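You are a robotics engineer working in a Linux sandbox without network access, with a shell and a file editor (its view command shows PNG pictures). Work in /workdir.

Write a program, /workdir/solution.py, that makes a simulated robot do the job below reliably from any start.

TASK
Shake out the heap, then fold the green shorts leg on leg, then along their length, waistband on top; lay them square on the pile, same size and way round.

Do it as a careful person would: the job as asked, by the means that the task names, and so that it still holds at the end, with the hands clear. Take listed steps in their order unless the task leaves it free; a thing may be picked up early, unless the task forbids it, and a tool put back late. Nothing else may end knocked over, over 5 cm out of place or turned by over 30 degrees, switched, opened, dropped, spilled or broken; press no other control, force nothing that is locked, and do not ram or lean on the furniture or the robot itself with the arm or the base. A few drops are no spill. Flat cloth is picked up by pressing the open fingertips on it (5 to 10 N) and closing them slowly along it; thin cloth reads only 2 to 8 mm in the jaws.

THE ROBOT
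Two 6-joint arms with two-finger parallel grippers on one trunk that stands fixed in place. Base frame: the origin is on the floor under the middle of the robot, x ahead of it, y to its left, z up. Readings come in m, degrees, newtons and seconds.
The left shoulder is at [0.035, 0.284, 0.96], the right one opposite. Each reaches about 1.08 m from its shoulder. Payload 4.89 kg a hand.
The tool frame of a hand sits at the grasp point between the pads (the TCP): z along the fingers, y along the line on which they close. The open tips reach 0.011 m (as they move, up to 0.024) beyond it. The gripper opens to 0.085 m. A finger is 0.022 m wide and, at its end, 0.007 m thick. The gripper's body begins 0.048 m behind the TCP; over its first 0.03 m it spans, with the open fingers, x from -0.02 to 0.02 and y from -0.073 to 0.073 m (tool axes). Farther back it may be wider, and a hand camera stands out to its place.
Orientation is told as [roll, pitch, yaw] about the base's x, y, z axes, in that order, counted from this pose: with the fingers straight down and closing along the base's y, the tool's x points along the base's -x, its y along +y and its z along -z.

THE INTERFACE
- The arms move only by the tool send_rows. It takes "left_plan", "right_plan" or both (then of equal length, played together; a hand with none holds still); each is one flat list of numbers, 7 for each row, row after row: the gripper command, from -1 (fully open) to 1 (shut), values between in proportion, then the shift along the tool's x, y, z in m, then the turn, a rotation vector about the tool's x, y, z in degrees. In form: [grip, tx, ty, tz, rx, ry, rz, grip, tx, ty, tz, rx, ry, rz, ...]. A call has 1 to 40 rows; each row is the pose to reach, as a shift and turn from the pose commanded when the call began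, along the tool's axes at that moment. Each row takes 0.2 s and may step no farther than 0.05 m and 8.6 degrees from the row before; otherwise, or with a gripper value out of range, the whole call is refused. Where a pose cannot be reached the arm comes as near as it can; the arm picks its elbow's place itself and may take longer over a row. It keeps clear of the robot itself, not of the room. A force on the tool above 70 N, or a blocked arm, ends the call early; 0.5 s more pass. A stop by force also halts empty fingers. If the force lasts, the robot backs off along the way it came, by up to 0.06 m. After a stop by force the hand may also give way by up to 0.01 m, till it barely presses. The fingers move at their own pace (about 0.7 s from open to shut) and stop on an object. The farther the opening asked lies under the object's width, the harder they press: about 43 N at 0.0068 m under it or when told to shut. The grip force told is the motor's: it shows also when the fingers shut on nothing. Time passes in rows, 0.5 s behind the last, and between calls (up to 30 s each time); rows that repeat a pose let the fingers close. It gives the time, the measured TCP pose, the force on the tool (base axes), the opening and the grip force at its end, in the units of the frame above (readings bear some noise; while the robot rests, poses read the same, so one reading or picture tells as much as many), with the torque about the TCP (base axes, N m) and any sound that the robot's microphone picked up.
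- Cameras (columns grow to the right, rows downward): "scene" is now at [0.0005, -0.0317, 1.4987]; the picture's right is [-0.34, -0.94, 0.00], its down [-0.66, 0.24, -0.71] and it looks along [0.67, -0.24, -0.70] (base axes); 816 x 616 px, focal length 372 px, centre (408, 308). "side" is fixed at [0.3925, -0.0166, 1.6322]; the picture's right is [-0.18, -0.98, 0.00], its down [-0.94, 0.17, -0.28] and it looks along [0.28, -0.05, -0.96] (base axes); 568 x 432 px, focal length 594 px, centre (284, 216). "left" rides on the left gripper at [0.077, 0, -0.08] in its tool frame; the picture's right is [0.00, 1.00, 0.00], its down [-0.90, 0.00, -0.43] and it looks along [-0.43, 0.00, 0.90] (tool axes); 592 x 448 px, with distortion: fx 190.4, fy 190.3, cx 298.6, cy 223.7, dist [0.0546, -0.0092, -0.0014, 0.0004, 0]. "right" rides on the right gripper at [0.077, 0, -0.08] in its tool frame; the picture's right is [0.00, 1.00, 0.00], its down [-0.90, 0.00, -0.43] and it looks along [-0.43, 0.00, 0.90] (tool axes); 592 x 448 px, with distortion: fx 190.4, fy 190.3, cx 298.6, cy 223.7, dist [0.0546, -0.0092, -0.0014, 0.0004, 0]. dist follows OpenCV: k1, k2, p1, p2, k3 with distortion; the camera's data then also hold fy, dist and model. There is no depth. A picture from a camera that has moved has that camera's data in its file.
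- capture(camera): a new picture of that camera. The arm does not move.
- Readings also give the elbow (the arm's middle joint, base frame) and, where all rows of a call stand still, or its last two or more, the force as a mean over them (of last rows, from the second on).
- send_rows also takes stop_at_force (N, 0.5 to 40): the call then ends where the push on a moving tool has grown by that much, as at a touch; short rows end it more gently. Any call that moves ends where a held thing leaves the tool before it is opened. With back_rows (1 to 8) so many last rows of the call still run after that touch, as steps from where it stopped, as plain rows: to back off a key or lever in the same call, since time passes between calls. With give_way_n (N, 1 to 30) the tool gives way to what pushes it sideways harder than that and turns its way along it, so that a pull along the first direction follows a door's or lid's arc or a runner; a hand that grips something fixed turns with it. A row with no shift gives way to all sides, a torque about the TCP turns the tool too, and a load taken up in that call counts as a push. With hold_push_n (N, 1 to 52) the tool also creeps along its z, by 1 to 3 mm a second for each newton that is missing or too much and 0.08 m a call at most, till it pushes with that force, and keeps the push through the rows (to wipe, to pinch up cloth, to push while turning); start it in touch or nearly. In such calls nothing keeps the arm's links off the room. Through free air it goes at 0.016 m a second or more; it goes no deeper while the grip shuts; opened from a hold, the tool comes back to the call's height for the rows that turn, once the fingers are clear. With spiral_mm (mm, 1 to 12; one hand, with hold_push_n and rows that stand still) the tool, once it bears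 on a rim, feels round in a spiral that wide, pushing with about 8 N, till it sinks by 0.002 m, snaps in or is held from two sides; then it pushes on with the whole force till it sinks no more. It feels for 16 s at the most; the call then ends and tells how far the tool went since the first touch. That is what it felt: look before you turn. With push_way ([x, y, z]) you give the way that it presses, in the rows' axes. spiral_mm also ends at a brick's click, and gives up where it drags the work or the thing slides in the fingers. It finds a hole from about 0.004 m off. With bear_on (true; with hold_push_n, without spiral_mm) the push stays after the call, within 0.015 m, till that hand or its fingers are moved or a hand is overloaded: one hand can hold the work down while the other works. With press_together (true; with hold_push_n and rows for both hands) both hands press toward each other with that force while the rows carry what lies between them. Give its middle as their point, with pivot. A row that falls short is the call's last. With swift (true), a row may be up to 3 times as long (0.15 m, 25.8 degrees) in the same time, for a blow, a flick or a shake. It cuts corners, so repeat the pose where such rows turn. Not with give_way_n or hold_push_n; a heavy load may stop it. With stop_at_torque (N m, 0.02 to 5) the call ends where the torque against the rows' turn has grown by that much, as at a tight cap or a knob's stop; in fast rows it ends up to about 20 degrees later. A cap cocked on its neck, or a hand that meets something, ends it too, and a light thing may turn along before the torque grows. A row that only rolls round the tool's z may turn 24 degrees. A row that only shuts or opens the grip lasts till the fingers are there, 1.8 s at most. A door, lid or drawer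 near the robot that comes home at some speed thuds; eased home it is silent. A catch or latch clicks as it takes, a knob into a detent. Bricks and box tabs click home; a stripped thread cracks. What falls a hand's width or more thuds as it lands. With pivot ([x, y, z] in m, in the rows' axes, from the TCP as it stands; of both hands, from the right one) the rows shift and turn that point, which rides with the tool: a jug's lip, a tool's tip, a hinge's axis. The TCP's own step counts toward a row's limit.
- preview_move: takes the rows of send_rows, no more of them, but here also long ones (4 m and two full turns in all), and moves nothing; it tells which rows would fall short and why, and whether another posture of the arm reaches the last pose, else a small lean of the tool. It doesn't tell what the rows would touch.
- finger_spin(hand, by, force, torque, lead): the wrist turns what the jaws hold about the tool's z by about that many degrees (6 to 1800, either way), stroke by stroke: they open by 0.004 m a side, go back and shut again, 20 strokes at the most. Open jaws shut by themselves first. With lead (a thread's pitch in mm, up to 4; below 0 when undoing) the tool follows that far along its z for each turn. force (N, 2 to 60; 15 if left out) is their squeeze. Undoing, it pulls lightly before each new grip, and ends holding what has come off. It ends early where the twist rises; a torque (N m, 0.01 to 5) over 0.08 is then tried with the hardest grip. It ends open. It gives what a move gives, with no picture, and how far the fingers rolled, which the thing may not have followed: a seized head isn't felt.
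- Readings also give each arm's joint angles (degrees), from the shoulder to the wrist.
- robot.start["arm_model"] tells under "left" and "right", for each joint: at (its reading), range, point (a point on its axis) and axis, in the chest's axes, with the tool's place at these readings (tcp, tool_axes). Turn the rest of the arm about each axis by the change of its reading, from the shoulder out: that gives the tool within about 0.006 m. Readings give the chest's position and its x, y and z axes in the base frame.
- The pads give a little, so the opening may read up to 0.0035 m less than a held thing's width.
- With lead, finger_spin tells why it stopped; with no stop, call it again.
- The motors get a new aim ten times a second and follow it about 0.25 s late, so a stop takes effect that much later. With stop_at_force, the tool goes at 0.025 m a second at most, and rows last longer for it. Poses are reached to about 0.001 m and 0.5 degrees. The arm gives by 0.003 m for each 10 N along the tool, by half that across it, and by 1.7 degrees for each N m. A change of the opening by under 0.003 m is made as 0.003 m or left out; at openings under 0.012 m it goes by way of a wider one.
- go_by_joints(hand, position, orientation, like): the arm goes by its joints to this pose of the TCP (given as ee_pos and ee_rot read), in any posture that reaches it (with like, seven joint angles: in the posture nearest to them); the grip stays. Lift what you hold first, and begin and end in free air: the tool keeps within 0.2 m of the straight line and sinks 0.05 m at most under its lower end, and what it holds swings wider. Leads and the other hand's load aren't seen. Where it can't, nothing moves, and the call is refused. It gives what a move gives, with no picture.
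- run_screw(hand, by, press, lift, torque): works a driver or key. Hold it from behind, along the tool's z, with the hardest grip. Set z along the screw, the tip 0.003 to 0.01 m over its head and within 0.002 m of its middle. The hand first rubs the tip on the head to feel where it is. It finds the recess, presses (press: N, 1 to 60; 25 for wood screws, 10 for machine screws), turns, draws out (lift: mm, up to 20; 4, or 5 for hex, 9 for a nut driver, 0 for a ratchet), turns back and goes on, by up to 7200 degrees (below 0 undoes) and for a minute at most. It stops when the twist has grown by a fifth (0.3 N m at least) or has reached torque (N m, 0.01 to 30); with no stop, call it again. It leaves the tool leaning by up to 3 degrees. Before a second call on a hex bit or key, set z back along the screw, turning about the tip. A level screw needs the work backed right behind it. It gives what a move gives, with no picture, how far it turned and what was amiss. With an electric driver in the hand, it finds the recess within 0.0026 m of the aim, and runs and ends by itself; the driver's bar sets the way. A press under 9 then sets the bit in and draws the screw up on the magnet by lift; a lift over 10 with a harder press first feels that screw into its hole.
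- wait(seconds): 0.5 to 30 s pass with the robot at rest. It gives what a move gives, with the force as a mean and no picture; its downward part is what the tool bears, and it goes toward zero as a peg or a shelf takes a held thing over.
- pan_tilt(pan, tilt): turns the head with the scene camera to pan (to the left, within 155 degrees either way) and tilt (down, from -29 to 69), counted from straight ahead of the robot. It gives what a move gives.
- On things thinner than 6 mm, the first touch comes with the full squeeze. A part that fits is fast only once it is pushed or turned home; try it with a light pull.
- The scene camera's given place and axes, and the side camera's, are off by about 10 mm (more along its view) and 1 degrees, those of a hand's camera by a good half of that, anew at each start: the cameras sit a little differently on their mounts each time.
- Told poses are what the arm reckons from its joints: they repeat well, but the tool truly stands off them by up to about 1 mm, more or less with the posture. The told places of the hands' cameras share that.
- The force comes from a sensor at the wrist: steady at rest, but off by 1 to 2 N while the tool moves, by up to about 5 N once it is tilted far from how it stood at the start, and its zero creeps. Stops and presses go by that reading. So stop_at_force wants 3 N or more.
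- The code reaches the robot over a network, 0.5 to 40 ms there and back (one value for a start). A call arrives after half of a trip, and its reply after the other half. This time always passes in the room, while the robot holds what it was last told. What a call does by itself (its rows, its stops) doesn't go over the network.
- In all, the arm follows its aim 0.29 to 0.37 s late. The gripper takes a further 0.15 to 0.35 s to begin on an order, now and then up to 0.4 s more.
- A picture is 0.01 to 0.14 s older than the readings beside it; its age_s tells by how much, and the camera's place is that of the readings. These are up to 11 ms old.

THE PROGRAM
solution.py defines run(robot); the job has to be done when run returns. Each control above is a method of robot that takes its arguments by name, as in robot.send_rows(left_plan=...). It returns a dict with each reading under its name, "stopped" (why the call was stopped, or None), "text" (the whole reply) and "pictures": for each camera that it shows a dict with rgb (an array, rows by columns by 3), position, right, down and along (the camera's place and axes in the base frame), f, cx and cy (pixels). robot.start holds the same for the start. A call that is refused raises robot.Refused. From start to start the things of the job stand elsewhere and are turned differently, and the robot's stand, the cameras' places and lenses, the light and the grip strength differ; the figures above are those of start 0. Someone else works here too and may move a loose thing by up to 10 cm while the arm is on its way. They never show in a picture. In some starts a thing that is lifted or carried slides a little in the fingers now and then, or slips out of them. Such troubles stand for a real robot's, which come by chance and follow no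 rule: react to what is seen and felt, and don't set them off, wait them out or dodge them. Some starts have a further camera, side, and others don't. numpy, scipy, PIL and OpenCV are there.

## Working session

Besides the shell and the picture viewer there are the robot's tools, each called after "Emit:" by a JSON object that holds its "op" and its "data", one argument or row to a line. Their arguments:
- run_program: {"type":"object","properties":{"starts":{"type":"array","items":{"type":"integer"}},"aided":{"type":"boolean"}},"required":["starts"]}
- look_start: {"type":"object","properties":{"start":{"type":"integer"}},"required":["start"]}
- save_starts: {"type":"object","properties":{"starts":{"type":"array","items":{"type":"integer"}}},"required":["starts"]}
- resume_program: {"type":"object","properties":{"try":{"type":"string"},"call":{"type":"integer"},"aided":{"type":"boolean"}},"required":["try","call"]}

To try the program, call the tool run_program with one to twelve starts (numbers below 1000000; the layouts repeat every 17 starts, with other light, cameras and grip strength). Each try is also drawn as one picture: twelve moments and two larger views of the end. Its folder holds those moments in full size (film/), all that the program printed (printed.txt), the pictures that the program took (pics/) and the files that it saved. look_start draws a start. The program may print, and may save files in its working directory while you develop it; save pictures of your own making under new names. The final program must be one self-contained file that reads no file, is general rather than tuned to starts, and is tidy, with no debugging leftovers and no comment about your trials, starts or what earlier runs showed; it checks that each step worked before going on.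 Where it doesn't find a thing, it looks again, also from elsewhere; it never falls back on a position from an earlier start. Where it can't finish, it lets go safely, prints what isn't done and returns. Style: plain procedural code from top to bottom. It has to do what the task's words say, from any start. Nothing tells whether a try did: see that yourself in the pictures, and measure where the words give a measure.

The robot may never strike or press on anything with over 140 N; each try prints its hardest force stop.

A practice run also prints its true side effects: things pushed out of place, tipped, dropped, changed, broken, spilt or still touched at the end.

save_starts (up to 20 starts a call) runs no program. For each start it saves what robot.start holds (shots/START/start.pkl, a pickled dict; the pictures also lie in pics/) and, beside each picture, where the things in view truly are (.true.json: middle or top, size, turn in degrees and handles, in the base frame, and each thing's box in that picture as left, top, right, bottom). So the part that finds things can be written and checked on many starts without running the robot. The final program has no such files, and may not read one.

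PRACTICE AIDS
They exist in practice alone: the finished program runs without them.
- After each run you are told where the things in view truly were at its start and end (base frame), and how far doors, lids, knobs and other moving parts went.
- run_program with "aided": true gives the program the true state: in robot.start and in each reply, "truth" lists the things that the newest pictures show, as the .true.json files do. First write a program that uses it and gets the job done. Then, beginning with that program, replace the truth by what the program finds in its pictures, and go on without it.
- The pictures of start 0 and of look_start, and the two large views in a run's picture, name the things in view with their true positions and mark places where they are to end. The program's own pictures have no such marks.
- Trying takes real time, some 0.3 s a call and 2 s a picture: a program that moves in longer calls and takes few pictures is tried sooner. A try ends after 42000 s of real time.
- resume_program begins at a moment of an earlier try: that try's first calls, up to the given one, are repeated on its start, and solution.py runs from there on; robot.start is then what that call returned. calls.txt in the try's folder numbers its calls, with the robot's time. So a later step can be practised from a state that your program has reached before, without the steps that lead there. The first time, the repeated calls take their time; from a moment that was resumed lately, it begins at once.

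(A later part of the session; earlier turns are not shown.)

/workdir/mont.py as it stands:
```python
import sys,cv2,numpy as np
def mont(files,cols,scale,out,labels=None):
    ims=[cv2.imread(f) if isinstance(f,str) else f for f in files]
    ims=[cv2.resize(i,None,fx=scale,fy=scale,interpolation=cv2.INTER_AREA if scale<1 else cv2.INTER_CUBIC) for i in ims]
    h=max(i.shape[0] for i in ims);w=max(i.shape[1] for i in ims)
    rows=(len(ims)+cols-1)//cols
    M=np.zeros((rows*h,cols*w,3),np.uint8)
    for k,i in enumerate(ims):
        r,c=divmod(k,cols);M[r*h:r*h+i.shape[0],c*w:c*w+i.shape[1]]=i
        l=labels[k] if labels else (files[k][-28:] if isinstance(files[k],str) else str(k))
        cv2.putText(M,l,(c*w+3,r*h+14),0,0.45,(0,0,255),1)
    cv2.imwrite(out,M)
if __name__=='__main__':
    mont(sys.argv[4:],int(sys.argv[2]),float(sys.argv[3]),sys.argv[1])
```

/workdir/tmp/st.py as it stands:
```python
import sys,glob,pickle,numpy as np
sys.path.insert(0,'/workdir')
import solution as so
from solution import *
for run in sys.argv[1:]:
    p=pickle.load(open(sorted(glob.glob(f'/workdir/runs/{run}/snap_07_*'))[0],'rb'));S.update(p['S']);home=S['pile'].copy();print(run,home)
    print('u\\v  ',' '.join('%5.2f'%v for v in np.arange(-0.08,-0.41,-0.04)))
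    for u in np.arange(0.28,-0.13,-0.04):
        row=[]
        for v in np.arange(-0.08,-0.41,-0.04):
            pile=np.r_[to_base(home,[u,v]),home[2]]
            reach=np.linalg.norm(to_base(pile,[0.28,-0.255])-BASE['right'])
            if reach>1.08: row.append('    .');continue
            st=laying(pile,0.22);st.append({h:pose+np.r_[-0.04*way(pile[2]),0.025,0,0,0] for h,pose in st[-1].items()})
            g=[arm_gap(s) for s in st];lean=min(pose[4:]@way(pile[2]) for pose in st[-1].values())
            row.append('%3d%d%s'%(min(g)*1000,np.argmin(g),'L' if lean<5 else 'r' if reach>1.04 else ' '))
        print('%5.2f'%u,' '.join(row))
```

```bash
cd /workdir && mkdir -p tmp/src022 && cp src/*.py tmp/src022/ && cat pl.py st.py tv.py crop.py && python pl.py 022 119,121,123,124,126,129,130,131,132,133,134,135 | cut -c1-1800
```

```text
import sys,re
# pl.py run starts : one line of events per start
for s in sys.argv[2].split(','):
    out=[];L=open(f'runs/{sys.argv[1]}_start{s}/log.txt').read().split('\n')
    for i,l in enumerate(L):
        m=re.match(r'\[(.*)\] real (\d+) t ([\d.]+).*?w ([\d.-]+).*w ([\d.-]+)',l)
        if m:
            t=m[1];o=re.search(r'open ([\d.]+)',L[i+1])
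            if t in('at','shaken','released') or t.startswith(('survey','touched','edge','gaps','stop stopped in row','pile ','camera','places','fold plan','stacking')):continue
            if t=='pinched': t='P(%.0f,%.0f)'%(float(m[4])*1e3,float(m[5])*1e3)
            if t.startswith('close'): t=t[:10]
            if t.startswith('see'): t='\n   %s t%.0f #%s %s'%(t,float(m[3]),n,o[1] if o else '')
            out.append(t.replace('the tool','').replace('  ',' ')[:70]);real=m[2]
        elif l.startswith('    snap'): n=l.split()[1]
    print('==',s,'real',real,'; '.join(out))
import sys,glob,pickle,numpy as np
import solution as so
np.set_printoptions(linewidth=200)
# st.py run starts : true corners of the stacked shorts in the pile's frame (mm)
for s in sys.argv[2].split(','):
    L=open(f'runs/{sys.argv[1]}_start{s}/log.txt').read().split('\n');n=None
    for i,l in enumerate(L):
        if l.startswith('    snap'): n=int(l.split()[1])
        if l.startswith('[see stacked'):
            p=pickle.load(open(glob.glob(f'runs/{sys.argv[1]}_start{s}/snap_{n-1:02d}_*')[0],'rb'));t=p['truth'];f=p['S']['pile']
            g=lambda P:' '.join('(%4d %4d %2d)'%(*(so.to_frame(f,q[:2])*1000).round(),round((q[2]-.781)*1000)) for q in P)
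            print(s,n-1,'C',g(t['corners']),'H',g(t['own_corners'][:2]),'W',g(t['own_corners'][2:]),'N',g([t['neck']]),'M',g([t['centre']]),'top',round((t['top_z']-.781)*1000))
import sys,glob,pickle,cv2,numpy as np
sys.path.insert(0,'/workdir')
import solution as so
from mont import mont
# tv.py cols px run start:n,n : rectified top views (pile frame for stacked, else flat frame)
cols,size,run=int(sys.argv[1]),int(sys.argv[2]),sys.argv[3]
ims=[];lab=[]
for a in sys.argv[4:]:
    s,ns=a.split(':')
    for n in ns.split(','):
        pile=n.endswith('p');n=n.rstrip('p')
        f=glob.glob(f'runs/{run}_start{s}/snap_{int(n):02d}_*.pkl')[0]
        p=pickle.load(open(f,'rb'));S=p['S'];so.S.update(S);p=so.analyse(p,f.split('_')[3])
        if pile: fr=S['pile'];c=so.MIDDLE;half=.25;z=S['table']+.05
        else: fr=S['flat'];c=np.array([-.22,0]);half=.36;z=S['table']+.006
        m=np.linspace(half,-half,size)
        xy=so.to_base(fr,np.stack(np.meshgrid(m,m,indexing='ij'),-1)+c)
        im=so.sample(p,'rgb',xy,z)[...,::-1].astype(np.float32)
        g=np.median(im[so.sample(p,'green',xy,z)>.5]) if (so.sample(p,'green',xy,z)>.5).any() else 100
        im=np.clip(im*120/g,0,255).astype(np.uint8).copy()
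        px=lambda uv:((half-(np.array(uv)-c))/(2*half)*(size-1))[...,::-1].round().astype(np.int32)
        if pile: cv2.polylines(im,[px(so.PACK)],True,(0,0,255),1)
        t=p.get('truth')
        if t:
            for k,q in enumerate(t['own_corners']+[t['neck']]): cv2.circle(im,tuple(px(so.to_frame(fr,q[:2])).tolist()),3,[(255,0,0),(255,0,0),(0,255,255),(0,255,255),(255,0,255)][k],-1)
        ims.append(im);lab.append(s+' '+f.split('snap_')[1][:-4])
mont(ims,cols,1,'tmp/a.png',lab)
import sys,glob,pickle,cv2,numpy as np
sys.path.insert(0,'/workdir')
import solution as so
from mont import mont
# crop.py cols px half run start:n,n : scene pictures cropped round the cloth, hand pictures whole
cols,size,half,run=int(sys.argv[1]),int(sys.argv[2]),int(sys.argv[3]),sys.argv[4]
ims=[];lab=[]
for a in sys.argv[5:]:
    s,ns=a.split(':')
    for n in ns.split(','):
        f=glob.glob(f'runs/{run}_start{s}/snap_{int(n):02d}_*.pkl')[0]
        p=pickle.load(open(f,'rb'));im=p['rgb'][...,::-1]
        if 'scene' in f:
            r=p['reading'];c=p['truth']['centre'] if p.get('truth') else (np.array(r['left_ee_pos'])+r['right_ee_pos'])/2
            c=so.project(p,np.array(c[:3]));h=half
        else: c=np.array([296,224]);h=224
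        im=cv2.resize(cv2.getRectSubPix(np.ascontiguousarray(im),(2*h,2*h),(float(c[0]),float(c[1]))),(size,size),interpolation=cv2.INTER_CUBIC)
        ims.append(im);lab.append(s+' '+f.split('snap_')[1][:-4])
mont(ims,cols,1,'tmp/a.png',lab)
== 119 real 4917 
  see heap t32 #7 0.19; P(6,85); hang 0.600; P(6,3); hang 0.655; P(4,3); stretched 0.569 1.3; depth 0.45 low -0.018 back 0.45 height 0.10; spread; 
  see spread t108 #14 0.76; waist 0.95 error [0.01 0.012]; corners [[0.004, -0.0], [-0.001, 0.001]]; P(4,2); P(4,4); stretched 0.309 2.4; smoothed; 
  see flat 0.216 [[0.024, 0.284], [0.035, 0.286]] t154 #17 0.93; corners [[-0.007, -0.004], [-0.001, 0.007]]; P(4,2); folded; 
  see half [0.189 0.266 0.269] [-0.445 -0.303] [0.008 0.001] 0.109 t1; crease -0.41 1.35; stroked right -0.41; 
  see half [0.181 0.247 0.247] [-0.451 -0.285] [0.011 0.004] 0.103 t1; crease -0.22 0.07; crease -0.36 0.06; crease -0.18 0.10; crease -0.41 0.09; stroked right -0.04; 
  see half [0.184 0.257 0.253] [-0.472 -0.291] [0.012 0.005] 0.111 t1; crease -0.38 0.06; crease -0.23 0.09; pushed [ 0.003 -0.16 ]; 
  see half [0.186 0.257 0.255] [-0.474 -0.288] [0.011 0.005] 0.111 t2; sides [-0.219 -0.03 ] edge -0.257; P(8,8); stretched 0.195 1.8; pack up; on pile; 
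  see stacked [ 0.002 -0.286] [0.263 0.004] t242 #28 0.29; pushed [-0.002 0.167]; end offset [-0.001 0.  ]
== 121 real 11512 pushed [0.026 0.198]; 
  see heap t49 #8 0.19; P(8,85); hang 0.300; P(5,8); hang 0.500; P(5,5); stretched 0.569 2.2; depth 0.32 low -0.060 back 0.32 height 0.10; spread; 
  see spread t122 #15 0.43; no waist; P(3,6); stretched 0.440 1.7; depth 0.60 low -0.066 back 0.43 height 0.32; spread; 
  see spread t153 #18 0.41; no waist; P(2,8); slip the right hand has no cloth; trouble the right hand has no cloth; 
  see heap t181 #21 0.42; P(7,85); hang 0.590; P(6,7); hang 0.605; P(7,5); stretched 0.522 2.4; depth 0.25 low 0.000 back 0.25 height 0.10; spread; 
  see spread t259 #28 0.27; no waist; trouble the arms would meet; 
  see heap t283 #30 0.23; P(8,85); hang 0.460; P(7,4); hang 0.535; P(5,2); stretched 0.521 2.8; depth 0.25 low -0.019 back 0.25 height 0.10; spread; 
  see spread t363 #37 0.42; no waist; P(5,5); stretched 0.317 1.5; depth 0.41 low -0.074 back 0.41 height 0.10; spread; 
  see spread t393 #40 0.46; no waist; P(5,6); hang 0.495; P(8,3); stretched 0.492 1.9
== 123 real 5550 
  see heap t33 #7 0.19; P(9,85); hang 0.300; P(6,6); hang 0.720; P(4,3); stretched 0.569 1.8; depth 0.45 low 0.001 back 0.45 height 0.10; spread; 
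  see spread t108 #14 0.74; waist 0.97 error [0.003 0.008]; corners [[-0.001, -0.001], [-0.007, 0.006]]; P(4,0); P(4,7); stretched 0.311 2.3; smoothed; 
  see flat 0.213 [[0.018, 0.267], [0.056, 0.301]] t159 #17 0.93; corners [[-0.004, -0.01], [-0.011, 0.008]]; P(5,7); folded; 
  see half [0.189 0.271 0.265] [-0.488 -0.302] [0.009 0.002] 0.117 t1; crease -0.41 1.77; stroked right -0.41; 
  see half [0.19 0.269 0.265] [-0.484 -0.301] [0.011 0.003] 0.117 t19; crease -0.22 0.08; crease -0.36 0.11; crease -0.18 0.10; crease -0.41 0.09; stroked right -0.04; 
  see half [0.181 0.258 0.259] [-0.461 -0.299] [0.011 0.002] 0.109 t2; crease -0.38 0.10; crease -0.23 0.10; pushed [ 0.166 -0.071]; 
  see half [0.179 0.261 0.259] [-0.462 -0.298] [0.011 0.002] 0.109 t2; sides [-0.216 -0.03 ] edge -0.261; P(8,10); stretched 0.193 1.5; pack up; on pile; 
  see stacked [-0.001 -0.295] [ 0.267 -0.001] t260 #28 0.3; pushed [-0.168 0.07 ]; end offset [-0.001 0.007]
== 124 real 10513 pushed [-0.004 0.15 ]; 
  see heap t47 #8 0.19; P(7,85); hang 0.590; P(6,2); hang 0.670; P(6,2); stretched 0.570 1.5; depth 0.36 low 0.041 back 0.36 height 0.10; spread; 
  see spread t120 #15 0.61; waist 0.93 error [0.018 0.001]; corners [[-0.127, 0.06], [-0.001, -0.001]]; trouble the corners of the waistband are not seen; 
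  see heap t140 #19 0.63; P(85,3); hang 0.620; P(4,3); hang 0.565; P(3,4); stretched 0.565 2.8; depth 0.32 low 0.051 back 0.32 height 0.10; spread; 
  see spread t217 #26 0.48; waist 0.89 error [0.023 0.001]; corners [[-0.089, 0.046], [0.001, 0.004]]; P(2,4); P(4,4); stretched 0.350 0.4; smoothed; 
  see flat 0.163 [[0.0, -0.02], [0.0, 0.233]] t261 #29 0.69; stroked left -0.41; 
  see flat 0.164 [[0.0, -0.018], [0.0, 0.232]] t270 #30 0.69; stroked left -0.32; 
  see flat 0.163 [[0.0, -0.023], [0.0, 0.236]] t280 #31 0.69; trouble the shorts do not lie flat; 
  see heap t292 #33 0.69; P(85,4); hang 0.645; P(8,2); hang 0.615; P(6,4); stretched 0.552 2.1; depth 0.25 low 0.005 back 0.25 height 0.10; spread; 
  see spread t374 #40 0.37; no waist; P(4,3); stretched 0.510 2.4; depth 0.45 low 0.050 back 0.45 height 0.10; spread; 
  see spread t401 #43 0.56; no waist; P(5,3); hang 0.660; P(5,5); stretched 0.569 1.6
== 126 real 8761 pushed [-0.059 0.191]; 
  see heap t52 #8 0.19; P(10,85); hang 0.300; P(8,5); hang 0.490; P(4,5); stretched 0.459 2.1; depth 0.38 low -0.075 back 0.38 height 0.10; spread; 
  see spread t131 #15 0.52; no waist; P(4,7); stretched 0.570 0.5; depth 0.46 low -0.125 back 0.45 height 0.11; spread; 
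  see spread t163 #18 0.53; no waist; P(2,4); hang 0.640; P(6,3); stretched 0.570 0.6; depth 0.41 low 0.019 back 0.41 height 0.10; spread; 
  see spread t213 #23 0.66; waist 0.99 error [0.006 0.004]; corners [[0.004, -0.007], [0.003, -0.001]]; P(4,6); stretched 0.312 3.0; smoothed; 
  see flat 0.218 [[0.014, 0.266], [0.044, 0.299]] t254 #26 0.92; corners [[0.006, 0.001], [0.003, 0.007]]; P(4,4); folded; 
  see half [0.178 0.257 0.255] [-0.49 -0.266] [0.015 0.003] 0.111 t28; crease -0.41 2.30; stroked right -0.41; 
  see half [0.178 0.256 0.259] [-0.484 -0.275] [0.011 0.003] 0.111 t2; crease -0.22 1.88; stroked right -0.22; 
  see half [0.179 0.255 0.259] [-0.486 -0.272] [0.012 0.003] 0.112 t2; crease -0.36 2.24; stroked right -0.36; 
  see half [0.178 0.255 0.258] [-0.485 -0.269] [0.014 0.004] 0.111 t3; crease -0.18 1.63; stroked right -0.18; 
  see half [0.178 0.256 0.259] [-0.48 -0.275] [0.014 0.004] 0.111 t31; crease -0.41 0.92; stroked right -0.41; 
  see half [0.177 0.254 0.262] [-0.48 -0.288] [0.012 0.003] 0.112 t32; stroked right -0.04; 
  see half [0.177 0.256 0.263] [-0.473 -0.297] [0.013 0.006] 0.111 t3; crease -0.38 0.06; crease -0.23 0.13; pushed [-0.026 -0.259]; 
  see half [0.178 0.255 0.263] [-0.471 -0.297] [0.013 0.006] 0.111 t3; sides [-0.223 -0.03 ] edge -0.253; P(10,7); stretched 0.199 2.0; pack up; on pile; 
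  see stacked [-0.002 -0.29 ] [0.273 0.  ] t391 #41 0.29; pushed [0.083 0.068]; end offset [-0.  -0.002]
== 129 real 5372 pushed [-0.018 0.098]; 
  see heap t50 #8 0.19; P(85,7); hang 0.580; P(4,6); hang 0.670; P(3,3); stretched 0.569 2.0; depth 0.45 low -0.001 back 0.45 height 0.10; spread; 
  see spread t127 #15 0.69; waist 1.00 error [0.005 0.014]; corners [[0.0, -0.003], [0.002, -0.007]]; P(4,5); stretched 0.318 2.7; smoothed; 
  see flat 0.186 [[0.034, 0.239], [0.049, 0.222]] t168 #18 0.78; stroked left -0.41; stroked right -0.41; 
  see flat 0.222 [[0.025, 0.285], [0.055, 0.301]] t182 #19 0.92; corners [[0.009, -0.013], [-0.003, -0.008]]; P(4,4); folded; 
  see half [0.173 0.253 0.247] [-0.505 -0.272] [0.013 0.002] 0.111 t2; crease -0.41 1.21; stroked right -0.41; 
  see half [0.174 0.255 0.259] [-0.501 -0.276] [0.012 0.002] 0.112 t2; crease -0.22 1.76; stroked right -0.22; 
  see half [0.17 0.264 0.261] [-0.482 -0.282] [0.014 0.001] 0.112 t22; crease -0.36 0.08; crease -0.18 0.25; crease -0.41 0.32; stroked right -0.04; 
  see half [0.178 0.265 0.266] [-0.481 -0.286] [0.013 0.001] 0.113 t2; crease -0.38 0.31; crease -0.23 0.16; pushed [ 0.039 -0.216]; 
  see half [0.177 0.263 0.266] [-0.48 -0.289] [0.011 0.002] 0.112 t26; sides [-0.215 -0.03 ] edge -0.260; P(10,7); stretched 0.185 -1.5; pack up; on pile; 
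  see stacked [-0.005 -0.29 ] [0.264 0.003] t290 #31 0.29; pushed [-0.023 0.122]; end offset [0.002 0.002]
== 130 real 4786 
  see heap t33 #7 0.19; P(10,85); hang 0.555; P(9,4); hang 0.585; P(4,4); stretched 0.540 2.9; depth 0.32 low -0.058 back 0.32 height 0.10; spread; 
  see spread t102 #14 0.65; waist 0.99 error [0.025 0.011]; corners [[0.01, 0.004], [0.001, -0.005]]; P(5,3); stretched 0.338 0.6; smoothed; 
  see flat 0.225 [[0.043, 0.3], [0.033, 0.292]] t144 #17 0.91; corners [[0.016, 0.009], [0.007, -0.002]]; P(4,4); folded; 
  see half [0.192 0.272 0.269] [-0.483 -0.299] [0.008 0.004] 0.116 t1; crease -0.41 1.97; stroked right -0.41; 
  see half [0.191 0.274 0.271] [-0.488 -0.304] [0.008 0.002] 0.118 t1; crease -0.22 0.09; crease -0.36 0.08; crease -0.18 0.13; crease -0.41 0.08; stroked right -0.04; 
  see half [0.188 0.27 0.269] [-0.487 -0.305] [0.008 0.003] 0.117 t18; crease -0.38 0.07; crease -0.23 0.06; pushed [ 0.153 -0.048]; 
  see half [0.188 0.27 0.268] [-0.49 -0.301] [0.01 0.002] 0.117 t211 ; sides [-0.213 -0.03 ] edge -0.263; P(7,8); stretched 0.188 0.6; pack up; on pile; 
  see stacked [-0.009 -0.294] [0.263 0.003] t240 #28 0.28; pushed [-0.153 0.046]; end offset [-0.012 0.006]
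== 131 real 10978 
  see heap t34 #7 0.18; P(8,85); hang 0.660; P(5,6); hang 0.580; P(4,6); stretched 0.550 1.6; depth 0.40 low -0.026 back 0.40 height 0.10; spread; 
  see spread t109 #15 0.42; no waist; P(4,5); stretched 0.545 2.5; depth 0.39 low 0.041 back 0.39 height 0.10; spread; 
  see spread t144 #18 0.58; no waist; P(6,4); hang 0.635; P(4,3); stretched 0.570 1.9; depth 0.42 low 0.072 back 0.42 height 0.10; spread; 
  see spread t198 #23 0.58; no waist; P(3,3); stretched 0.570 0.9; depth 0.44 low -0.001 back 0.44 height 0.10; spread; 
  see spread t225 #26 0.69; waist 1.00 error [0.005 0.002]; corners [[0.006, 0.009], [-0.0, -0.006]]; P(5,7); slip the right hand has no cloth; hang 0.565; P(4,4); stretched 0.570 0.9; depth 0.43 low 0.089 back 0.43 height 0.10; spread; 
  see spread t289 #32 0.53; no waist; P(3,4); stretched 0.570 1.5; depth 0.42 low -0.021 back 0.42 height 0.10; spread; 
  see spread t317 #35 0.65; waist 0.96 error [0.009 0.002]; corners [[0.014, 0.01], [0.003, -0.008]]; P(5,4); stretched 0.316 2.4; smoothed; 
  see flat 0.232 [[0.026, 0.29], [0.045, 0.297]] t354 #38 0.92; corners [[0.022, 0.008], [0.009, -0.01]]; P(5,3); folded; 
  see half [0.204 0.292 0.294] [-0.472 -0.321] [0.006 0.002] 0.122 t3; crease -0.41 1.44; stroked right -0.41; 
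  see half [0.197 0.28 0.282] [-0.471 -0.312] [0.009 0.003] 0.119 t39; crease -0.22 0.08; crease -0.36 0.08; crease -0.18 0.12; crease -0.41 0.08; stroked right -0.04; 
  see half [0.201 0.289 0.298] [-0.483 -0.324] [0.009 0.003] 0.128 t3; crease -0.38 0.08; crease -0.23 0.11; pushed [-0.068 -0.122]; 
  see half [0.199 0.29 0.298] [-0.481 -0.325] [0.01 0.003] 0.127 t422; sides [-0.234 -0.03 ] edge -0.284; P(9,9); stretched 0.209 2.4; pack up; on pile; 
  see stacked [-0.009 -0.322] [0.266 0.001] t451 #49 0.3; trouble the shorts stick out over the pile; pushed [0.068 0.127]; end offset [-0.003 -0.007]
== 132 real 5711 
  see heap t37 #7 0.19; P(8,85); hang 0.570; P(6,6); hang 0.680; P(8,3); stretched 0.567 3.0; depth 0.37 low 0.065 back 0.37 height 0.10; spread; 
  see spread t112 #14 0.53; no waist; P(7,3); stretched 0.569 1.2; depth 0.45 low 0.016 back 0.45 height 0.10; spread; 
  see spread t142 #17 0.7; waist 0.93 error [0.031 0.017]; corners [[-0.002, 0.009], [-0.001, -0.002]]; P(5,3); stretched 0.308 2.0; smoothed; 
  see flat 0.194 [[0.037, 0.205], [0.033, 0.28]] t180 #20 0.8; stroked left -0.41; 
  see flat 0.220 [[0.044, 0.296], [0.029, 0.275]] t191 #21 0.9; corners [[-0.003, 0.014], [0.013, 0.009]]; P(6,4); folded; 
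  see half [0.197 0.275 0.294] [-0.48 -0.313] [0.015 0.002] 0.122 t21; crease -0.41 1.62; stroked right -0.41; 
  see half [0.183 0.269 0.272] [-0.482 -0.312] [0.005 0.001] 0.116 t2; crease -0.22 0.07; crease -0.36 0.07; crease -0.18 0.16; crease -0.41 0.07; stroked right -0.04; 
  see half [0.18 0.271 0.276] [-0.48 -0.314] [0.005 0.005] 0.115 t235; crease -0.38 0.08; crease -0.23 0.09; pushed [ 0.063 -0.233]; pushed [ 0.077 -0.03 ]; 
  see half [0.181 0.275 0.277] [-0.478 -0.319] [0.004 0.006] 0.115 t2; sides [-0.22 -0.032] edge -0.270; P(7,10); stretched 0.190 1.1; pack up; on pile; 
  see stacked [-0.01 -0.297] [0.269 0.  ] t304 #33 0.3; pushed [-0.08  0.256]; pushed [-0.065 0.008]; end offset [-0.015 0.003]
== 133 real 10836 pushed [-0.019 0.149]; 
  see heap t48 #8 0.19; P(6,85); hang 0.585; P(5,3); hang 0.670; P(5,3); stretched 0.569 1.2; depth 0.44 low 0.032 back 0.42 height 0.12; spread; 
  see spread t117 #15 0.67; waist 0.97 error [0.008 0.006]; corners [[0.004, 0.007], [-0.0, -0.004]]; P(6,5); stretched 0.331 1.5; smoothed; 
  see flat 0.228 [[0.021, 0.288], [0.045, 0.297]] t158 #18 0.93; corners [[0.014, 0.001], [0.008, 0.003]]; P(4,4); folded; 
  see half [0.195 0.277 0.297] [-0.469 -0.325] [0.006 0.003] 0.120 t1; crease -0.41 0.77; stroked right -0.41; 
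  see half [0.181 0.259 0.267] [-0.471 -0.307] [0.008 0.005] 0.112 t1; crease -0.22 0.09; crease -0.36 0.09; crease -0.18 0.11; crease -0.41 0.08; stroked right -0.04; 
  see half [0.187 0.27 0.274] [-0.485 -0.32 ] [0.013 0.003] 0.120 t20; crease -0.38 0.06; crease -0.23 0.06; pushed [-0.101 -0.313]; 
  see half [0.187 0.271 0.274] [-0.486 -0.32 ] [0.011 0.004] 0.120 t2; sides [-0.222 -0.031] edge -0.272; P(7,10); stretched 0.196 1.3; pack up; on pile; 
  see stacked [-0.005 -0.33 ] [0.268 0.004] t256 #29 0.3; trouble the shorts stick out over the pile; P(7,50); pushed [0.093 0.316]; 
  see heap t306 #32 0.16; P(85,6); hang 0.470; P(6,5); hang 0.685; P(3,4); stretched 0.570 2.0; depth 0.46 low 0.036 back 0.42 height 0.15; spread; 
  see spread t383 #39 0.67; waist 0.94 error [0.028 0.007]; corners [[0.019, 0.02], [0.002, -0.006]]; P(7,5); stretched 0.294 2.2; smoothed; 
  see flat 0.223 [[0.026, 0.285], [0.03, 0.286]] t424 #42 0.91; corners [[0.025, -0.002], [0.01, -0.002]]; P(4,3); folded; 
  see half [0.199 0.29 0.297] [-0.468 -0.319] [0.009 0.005] 0.120 t44; crease -0.41 1.05; stroked right -0.41; 
  see half [0.196 0.293 0.29 ] [-0.469 -0.322] [0.006 0.003] 0.119 t4; crease -0.22 1.88; stroked right -0.22; 
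  see half [0.17 0.261 0.265] [-0.463 -0.284] [0.007 0.001] 0.106 t46; crease -0.36 0.29; crease -0.18 0.14; crease -0.41 0.28; stroked right -0.04; 
  see half [0.193 0.276 0.276] [-0.484 -0.294] [0.004 0.002] 0.116 t4; crease -0.38 0.15; crease -0.23 0.09; pushed [-0.108 -0.287]; 
  see half [0.194 0.276 0.274] [-0.483 -0.296] [0.007 0.002] 0.116 t5; sides [-0.226 -0.03 ] edge -0.276; P(7,9); stretched 0.197 0.9; pack up; on pile; 
  see stacked [-0.006 -0.3 ] [0.264 0.002] t526 #54 0.28; pushed [0.054 0.138]; pushed [0.078 0.004]; end offset [0.  0.002]
== 134 real 5757 pushed [-0.081 0.183]; 
  see heap t50 #8 0.19; P(8,85); hang 0.560; P(6,6); hang 0.660; P(4,6); stretched 0.569 3.2; depth 0.25 low -0.044 back 0.25 height 0.10; spread; 
  see spread t125 #15 0.41; no waist; P(3,4); stretched 0.491 2.2; depth 0.38 low -0.055 back 0.38 height 0.10; spread; 
  see spread t150 #18 0.57; waist 0.95 error [0.008 0.004]; corners [[0.003, 0.002], [-0.001, 0.008]]; P(6,6); stretched 0.290 1.8; smoothed; 
  see flat 0.185 [[0.06, 0.237], [0.02, 0.259]] t190 #21 0.81; stroked left -0.41; 
  see flat 0.209 [[0.067, 0.319], [0.016, 0.255]] t199 #22 0.91; corners [[-0.004, 0.002], [-0.007, 0.01]]; P(5,3); folded; 
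  see half [0.193 0.259 0.251] [-0.467 -0.289] [0.009 0.007] 0.113 t2; crease -0.41 1.35; stroked right -0.41; 
  see half [0.192 0.259 0.261] [-0.473 -0.304] [0.01 0.006] 0.115 t23; crease -0.22 0.11; crease -0.36 0.08; crease -0.18 0.14; crease -0.41 0.08; stroked right -0.04; 
  see half [0.179 0.245 0.252] [-0.456 -0.292] [0.005 0.005] 0.106 t2; crease -0.38 0.07; crease -0.23 0.10; pushed [ 0.071 -0.318]; 
  see half [0.178 0.243 0.252] [-0.458 -0.292] [0.004 0.004] 0.107 t2; sides [-0.22 -0.029] edge -0.255; P(7,10); stretched 0.196 0.8; pack up; on pile; 
  see stacked [-0.001 -0.287] [ 0.266 -0.002] t295 #33 0.3; pushed [0.007 0.137]; end offset [-0.008 -0.001]
== 135 real 8542 pushed [0.025 0.148]; 
  see heap t50 #8 0.19; P(8,85); hang 0.575; P(6,7); hang 0.635; P(4,3); stretched 0.569 1.1; depth 0.43 low -0.034 back 0.41 height 0.12; spread; 
  see spread t125 #15 0.76; waist 0.99 error [0.017 0.011]; corners [[0.004, 0.001], [-0.001, -0.002]]; P(4,4); stretched 0.330 -1.1; slip the right hand has no cloth; hang 0.630; P(3,4); stretched 0.569 1.0; depth 0.47 low 0.114 back 0.41 height 0.17; spread; 
  see spread t203 #21 0.46; no waist; P(3,4); stretched 0.570 0.5; depth 0.46 low 0.002 back 0.41 height 0.16; spread; 
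  see spread t236 #24 0.67; waist 0.96 error [0.03 0.021]; corners [[0.01, 0.011], [-0.004, 0.003]]; P(6,4); stretched 0.301 2.3; smoothed; 
  see flat 0.216 [[0.009, 0.264], [0.052, 0.275]] t272 #27 0.9; stroked right -0.41; 
  see flat 0.221 [[0.01, 0.265], [0.049, 0.307]] t281 #28 0.93; corners [[0.011, -0.001], [-0.001, 0.008]]; P(5,3); folded; 
  see half [0.177 0.258 0.25 ] [-0.486 -0.287] [0.012 0.002] 0.111 t3; crease -0.41 1.75; stroked right -0.41; 
  see half [0.181 0.258 0.25 ] [-0.484 -0.287] [0.012 0.002] 0.111 t3; crease -0.22 2.05; stroked right -0.22; 
  see half [0.174 0.262 0.267] [-0.47 -0.311] [0.01 0.004] 0.112 t323; crease -0.36 0.08; crease -0.18 0.11; crease -0.41 0.07; stroked right -0.04; 
  see half [0.187 0.26 0.268] [-0.469 -0.309] [0.012 0.003] 0.110 t33; crease -0.38 0.09; crease -0.23 0.12; pushed [-0.056 -0.315]; 
  see half [0.185 0.259 0.27 ] [-0.469 -0.308] [0.011 0.002] 0.110 t3; sides [-0.221 -0.03 ] edge -0.255; P(8,7); stretched 0.196 2.0; pack up; on pile; 
  see stacked [-0.01 -0.297] [0.261 0.004] t386 #40 0.3; pushed [0.029 0.171]; end offset [ 0.003 -0.001]
```

```bash
cd /workdir && python st.py 022 119,123,126,129,130,131,132,133,134,135
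```

```text
119 27 C (   1   -1 14) (  18 -268 10) ( 214 -276  5) ( 266    4 10) H ( 162 -256  2) ( 214 -276  5) W ( 255 -179 10) ( 240 -137 31) N ( 267   -4  3) M ( 119 -127 12) top 41
123 27 C (  -4 -261 22) ( 202 -293 15) ( 266    3  9) (   5   -8 22) H ( 166 -260  6) ( 197 -283  8) W ( 271 -171 -6) ( 243 -167 47) N ( 265    1 19) M ( 119 -133 11) top 47
126 40 C (   8    1 22) (  -1 -248 25) ( 222 -276 17) ( 270  -13 14) H ( 216 -276  4) ( 166 -255  1) W ( 238 -158 40) ( 249 -182  2) N ( 270  -13 14) M ( 118 -130 11) top 40
129 30 C (  -2   -3 19) (  -5 -265 18) ( 209 -277 31) ( 262  -11 13) H ( 201 -275 19) ( 161 -240  1) W ( 222 -164 58) ( 257 -155  3) N ( 261  -27 23) M ( 115 -129 10) top 58
130 27 C (   2 -267  9) ( 205 -267 21) ( 250   -4 16) (   5   -4 25) H ( 186 -229 14) ( 201 -259  9) W ( 259 -180  5) ( 226 -170 30) N ( 250   -9 25) M ( 112 -135 13) top 44
131 48 C (   4  -12 23) (  11 -293 14) ( 172 -300 10) ( 252  -17 13) H ( 175 -240  1) ( 172 -300 10) W ( 257 -193  2) ( 235 -170 32) N ( 252  -17 13) M ( 117 -146 11) top 41
132 32 C (   7 -289 13) ( 222 -281 14) ( 266  -14 11) (   9   -6 16) H ( 155 -275  2) ( 219 -276  2) W ( 252 -191  2) ( 245 -143 39) N ( 265  -15 21) M ( 116 -139 12) top 45
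133 28 C (  14   -5 33) (   2 -271 15) ( 194 -314  8) ( 253   -1 11) H ( 169 -251 14) ( 184 -307  1) W ( 266 -174  0) ( 236 -156 25) N ( 253   -2 21) M ( 118 -142 11) top 38
133 53 C (   8   -7 18) (  -3 -265 29) ( 195 -289 25) ( 252   -9  9) H ( 198 -232 16) ( 192 -283 12) W ( 260 -152  1) ( 215 -181 31) N ( 250  -27 27) M ( 115 -135 13) top 40
134 32 C (   9    2 18) (  10 -277 12) ( 274 -186  4) ( 263    1  7) H ( 149 -258  1) ( 188 -268  9) W ( 274 -186  4) ( 249 -149 39) N ( 263    1  7) M ( 116 -132 13) top 43
135 39 C (  -5 -266 18) ( 218 -282  6) ( 257    6 17) (   5    0 13) H ( 170 -277  4) ( 218 -282  6) W ( 266 -157  2) ( 235 -166 31) N ( 257   -1 24) M ( 118 -130 10) top 37
```

```bash
cd /workdir && python tv.py 4 400 022 119:27p 123:27p 126:40p 129:30p 130:27p 131:48p 132:32p 133:28p,53p 134:32p 135:39p
```

```text
(no output)
```

View /workdir/tmp/a.png

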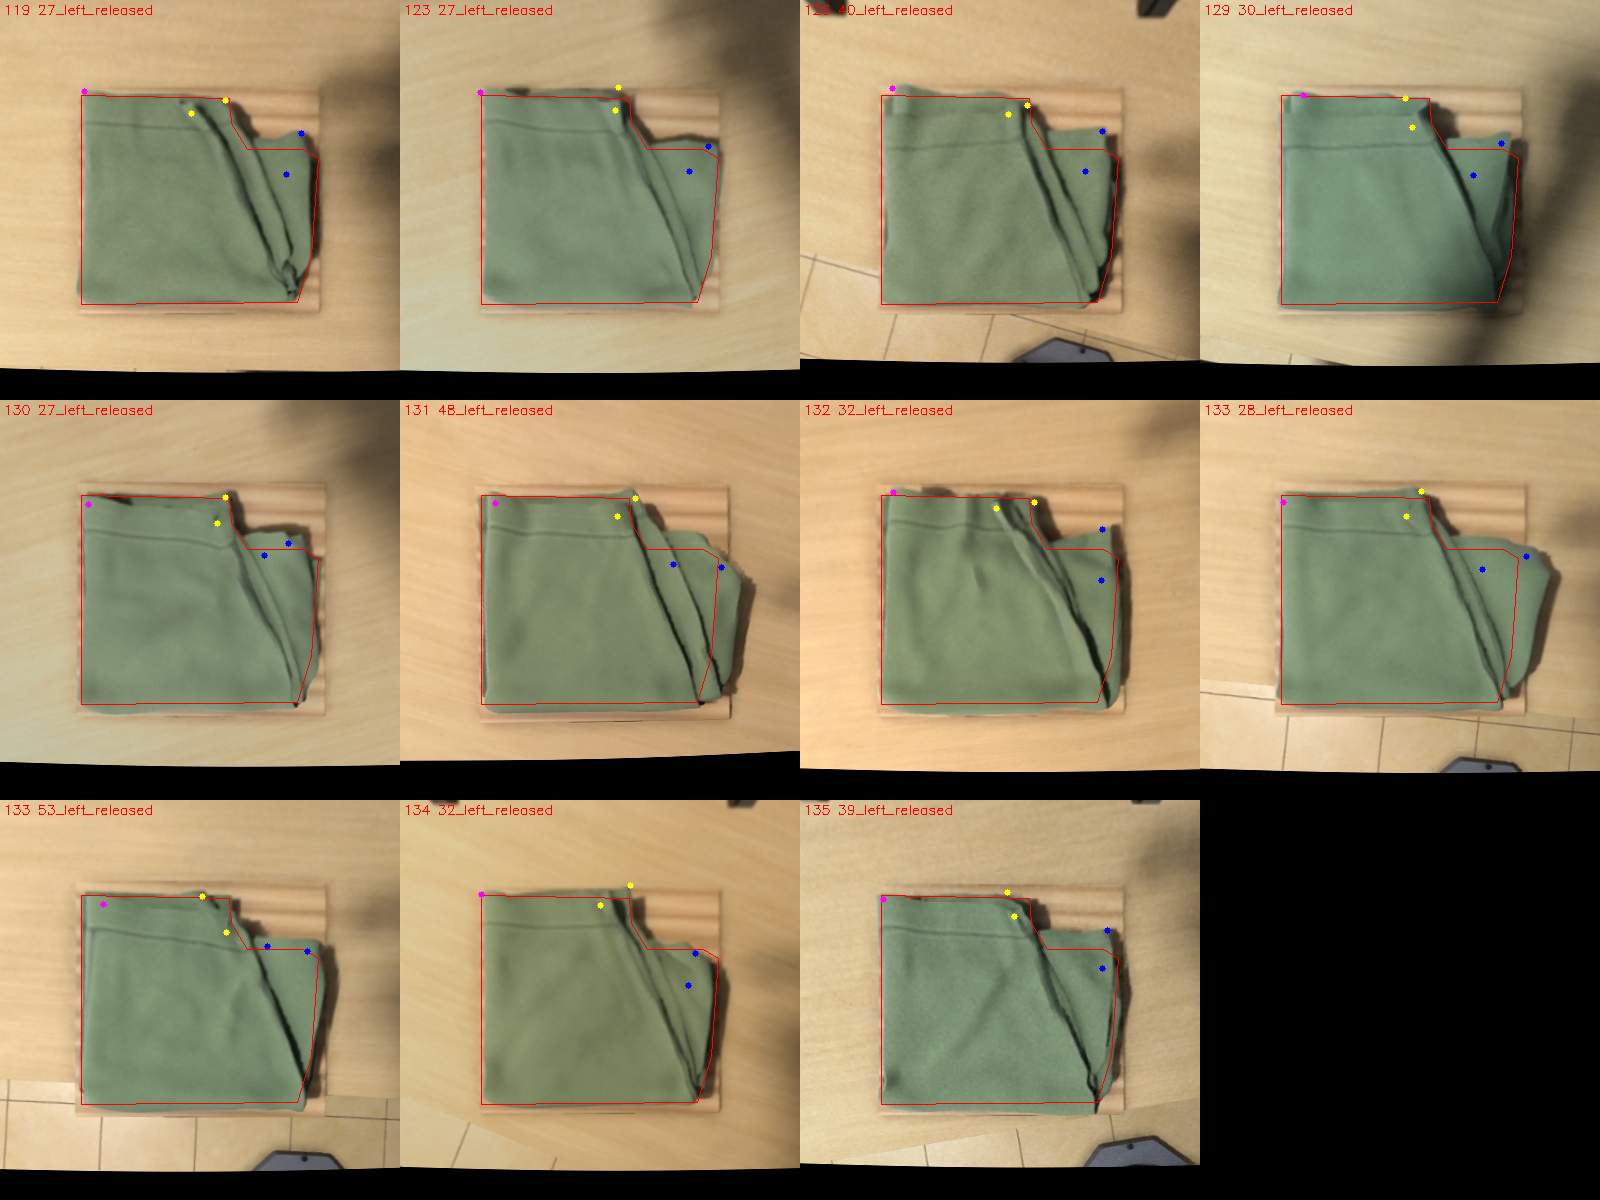

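```bash
cd /workdir && python tv.py 4 400 022 124:15,16,26,27,29,31,40,43 121:15,18,28,37 && grep -n -A1 -E "trouble|slip|gaps" runs/022_start121/log.txt | cut -c1-600
```

```text
109:[slip the right hand has no cloth] real 4116 t 167.4 | l [0.556, 0.416, 0.981, -79.779, 7.52, -0.58] f [-0.3, 0.2, -0.2] w 0.0847 | r [0.758, 0.085, 0.929, -3.733, 3.35, 2.184] f [-0.3, 0.1, -0.1] w 0.0000
110-    H [[0.753, 0.117, 0.746], [0.601, 0.289, 0.784]] W [[0.564, -0.127, 0.773], [0.57, -0.167, 0.741]] neck [0.458, -0.146, 0.661] open 0.42 top 0.797 corners [[0.455, -0.146, 0.671], [0.61, -0.174, 0.755], [0.8, 0.116, 0.752], [0.496, 0.259, 0.754]]
111:[trouble the right hand has no cloth] real 4116 t 167.4 | l [0.556, 0.416, 0.981, -79.779, 7.52, -0.58] f [-0.3, 0.2, -0.2] w 0.0847 | r [0.758, 0.085, 0.929, -3.733, 3.35, 2.184] f [-0.3, 0.1, -0.1] w 0.0000
112-    H [[0.753, 0.117, 0.746], [0.601, 0.289, 0.784]] W [[0.564, -0.127, 0.773], [0.57, -0.167, 0.741]] neck [0.458, -0.146, 0.661] open 0.42 top 0.797 corners [[0.455, -0.146, 0.671], [0.61, -0.174, 0.755], [0.8, 0.116, 0.752], [0.496, 0.259, 0.754]]
--
163:[gaps [ 0.14  0.1   0.07  0.04 -0.   -0.04 -0.06] {'left': array([  0.79186473,  -0.18402767,   0.86711587, -28.98010878,
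164-        11.37224354,  -6.29857737]), 'right': array([  0.7336    ,  -0.1694    ,   0.8578    , -75.06887018,
--
167:[gaps [ 0.13  0.09  0.05  0.02 -0.02 -0.04 -0.06 -0.06 -0.07 -0.06 -0.06 -0.06] {'left': array([  0.79186473,  -0.18402767,   0.86711587, -28.98010878,
168-        11.37224354,  -6.29857737]), 'right': array([  0.7336    ,  -0.1694    ,   0.8578    , -75.06887018,
--
171:[gaps [ 0.18  0.18  0.19  0.2   0.21  0.17  0.13  0.09  0.05  0.01 -0.03 -0.06] {'left': array([  0.79186473,  -0.18402767,   0.86711587, -28.98010878,
172-        11.37224354,  -6.29857737]), 'right': array([  0.7336    ,  -0.1694    ,   0.8578    , -75.06887018,
--
175:[trouble the arms would meet] real 6657 t 258.6 | l [0.858, 0.075, 1.024, -4.845, 4.998, -1.425] f [0.2, 0.4, -0.2] w 0.0851 | r [0.734, -0.169, 0.858, -75.069, 14.915, -1.354] f [-0.5, 0.1, -1.0] w 0.0049
176-    H [[0.696, -0.151, 0.806], [0.764, 0.341, 0.749]] W [[0.816, 0.102, 0.744], [0.734, -0.131, 0.835]] neck [0.757, -0.057, 0.741] open 0.27 top 0.861 corners [[0.72, -0.201, 0.764], [0.817, -0.213, 0.746], [0.833, 0.337, 0.753], [0.699, 0.343, 0.751]]
```

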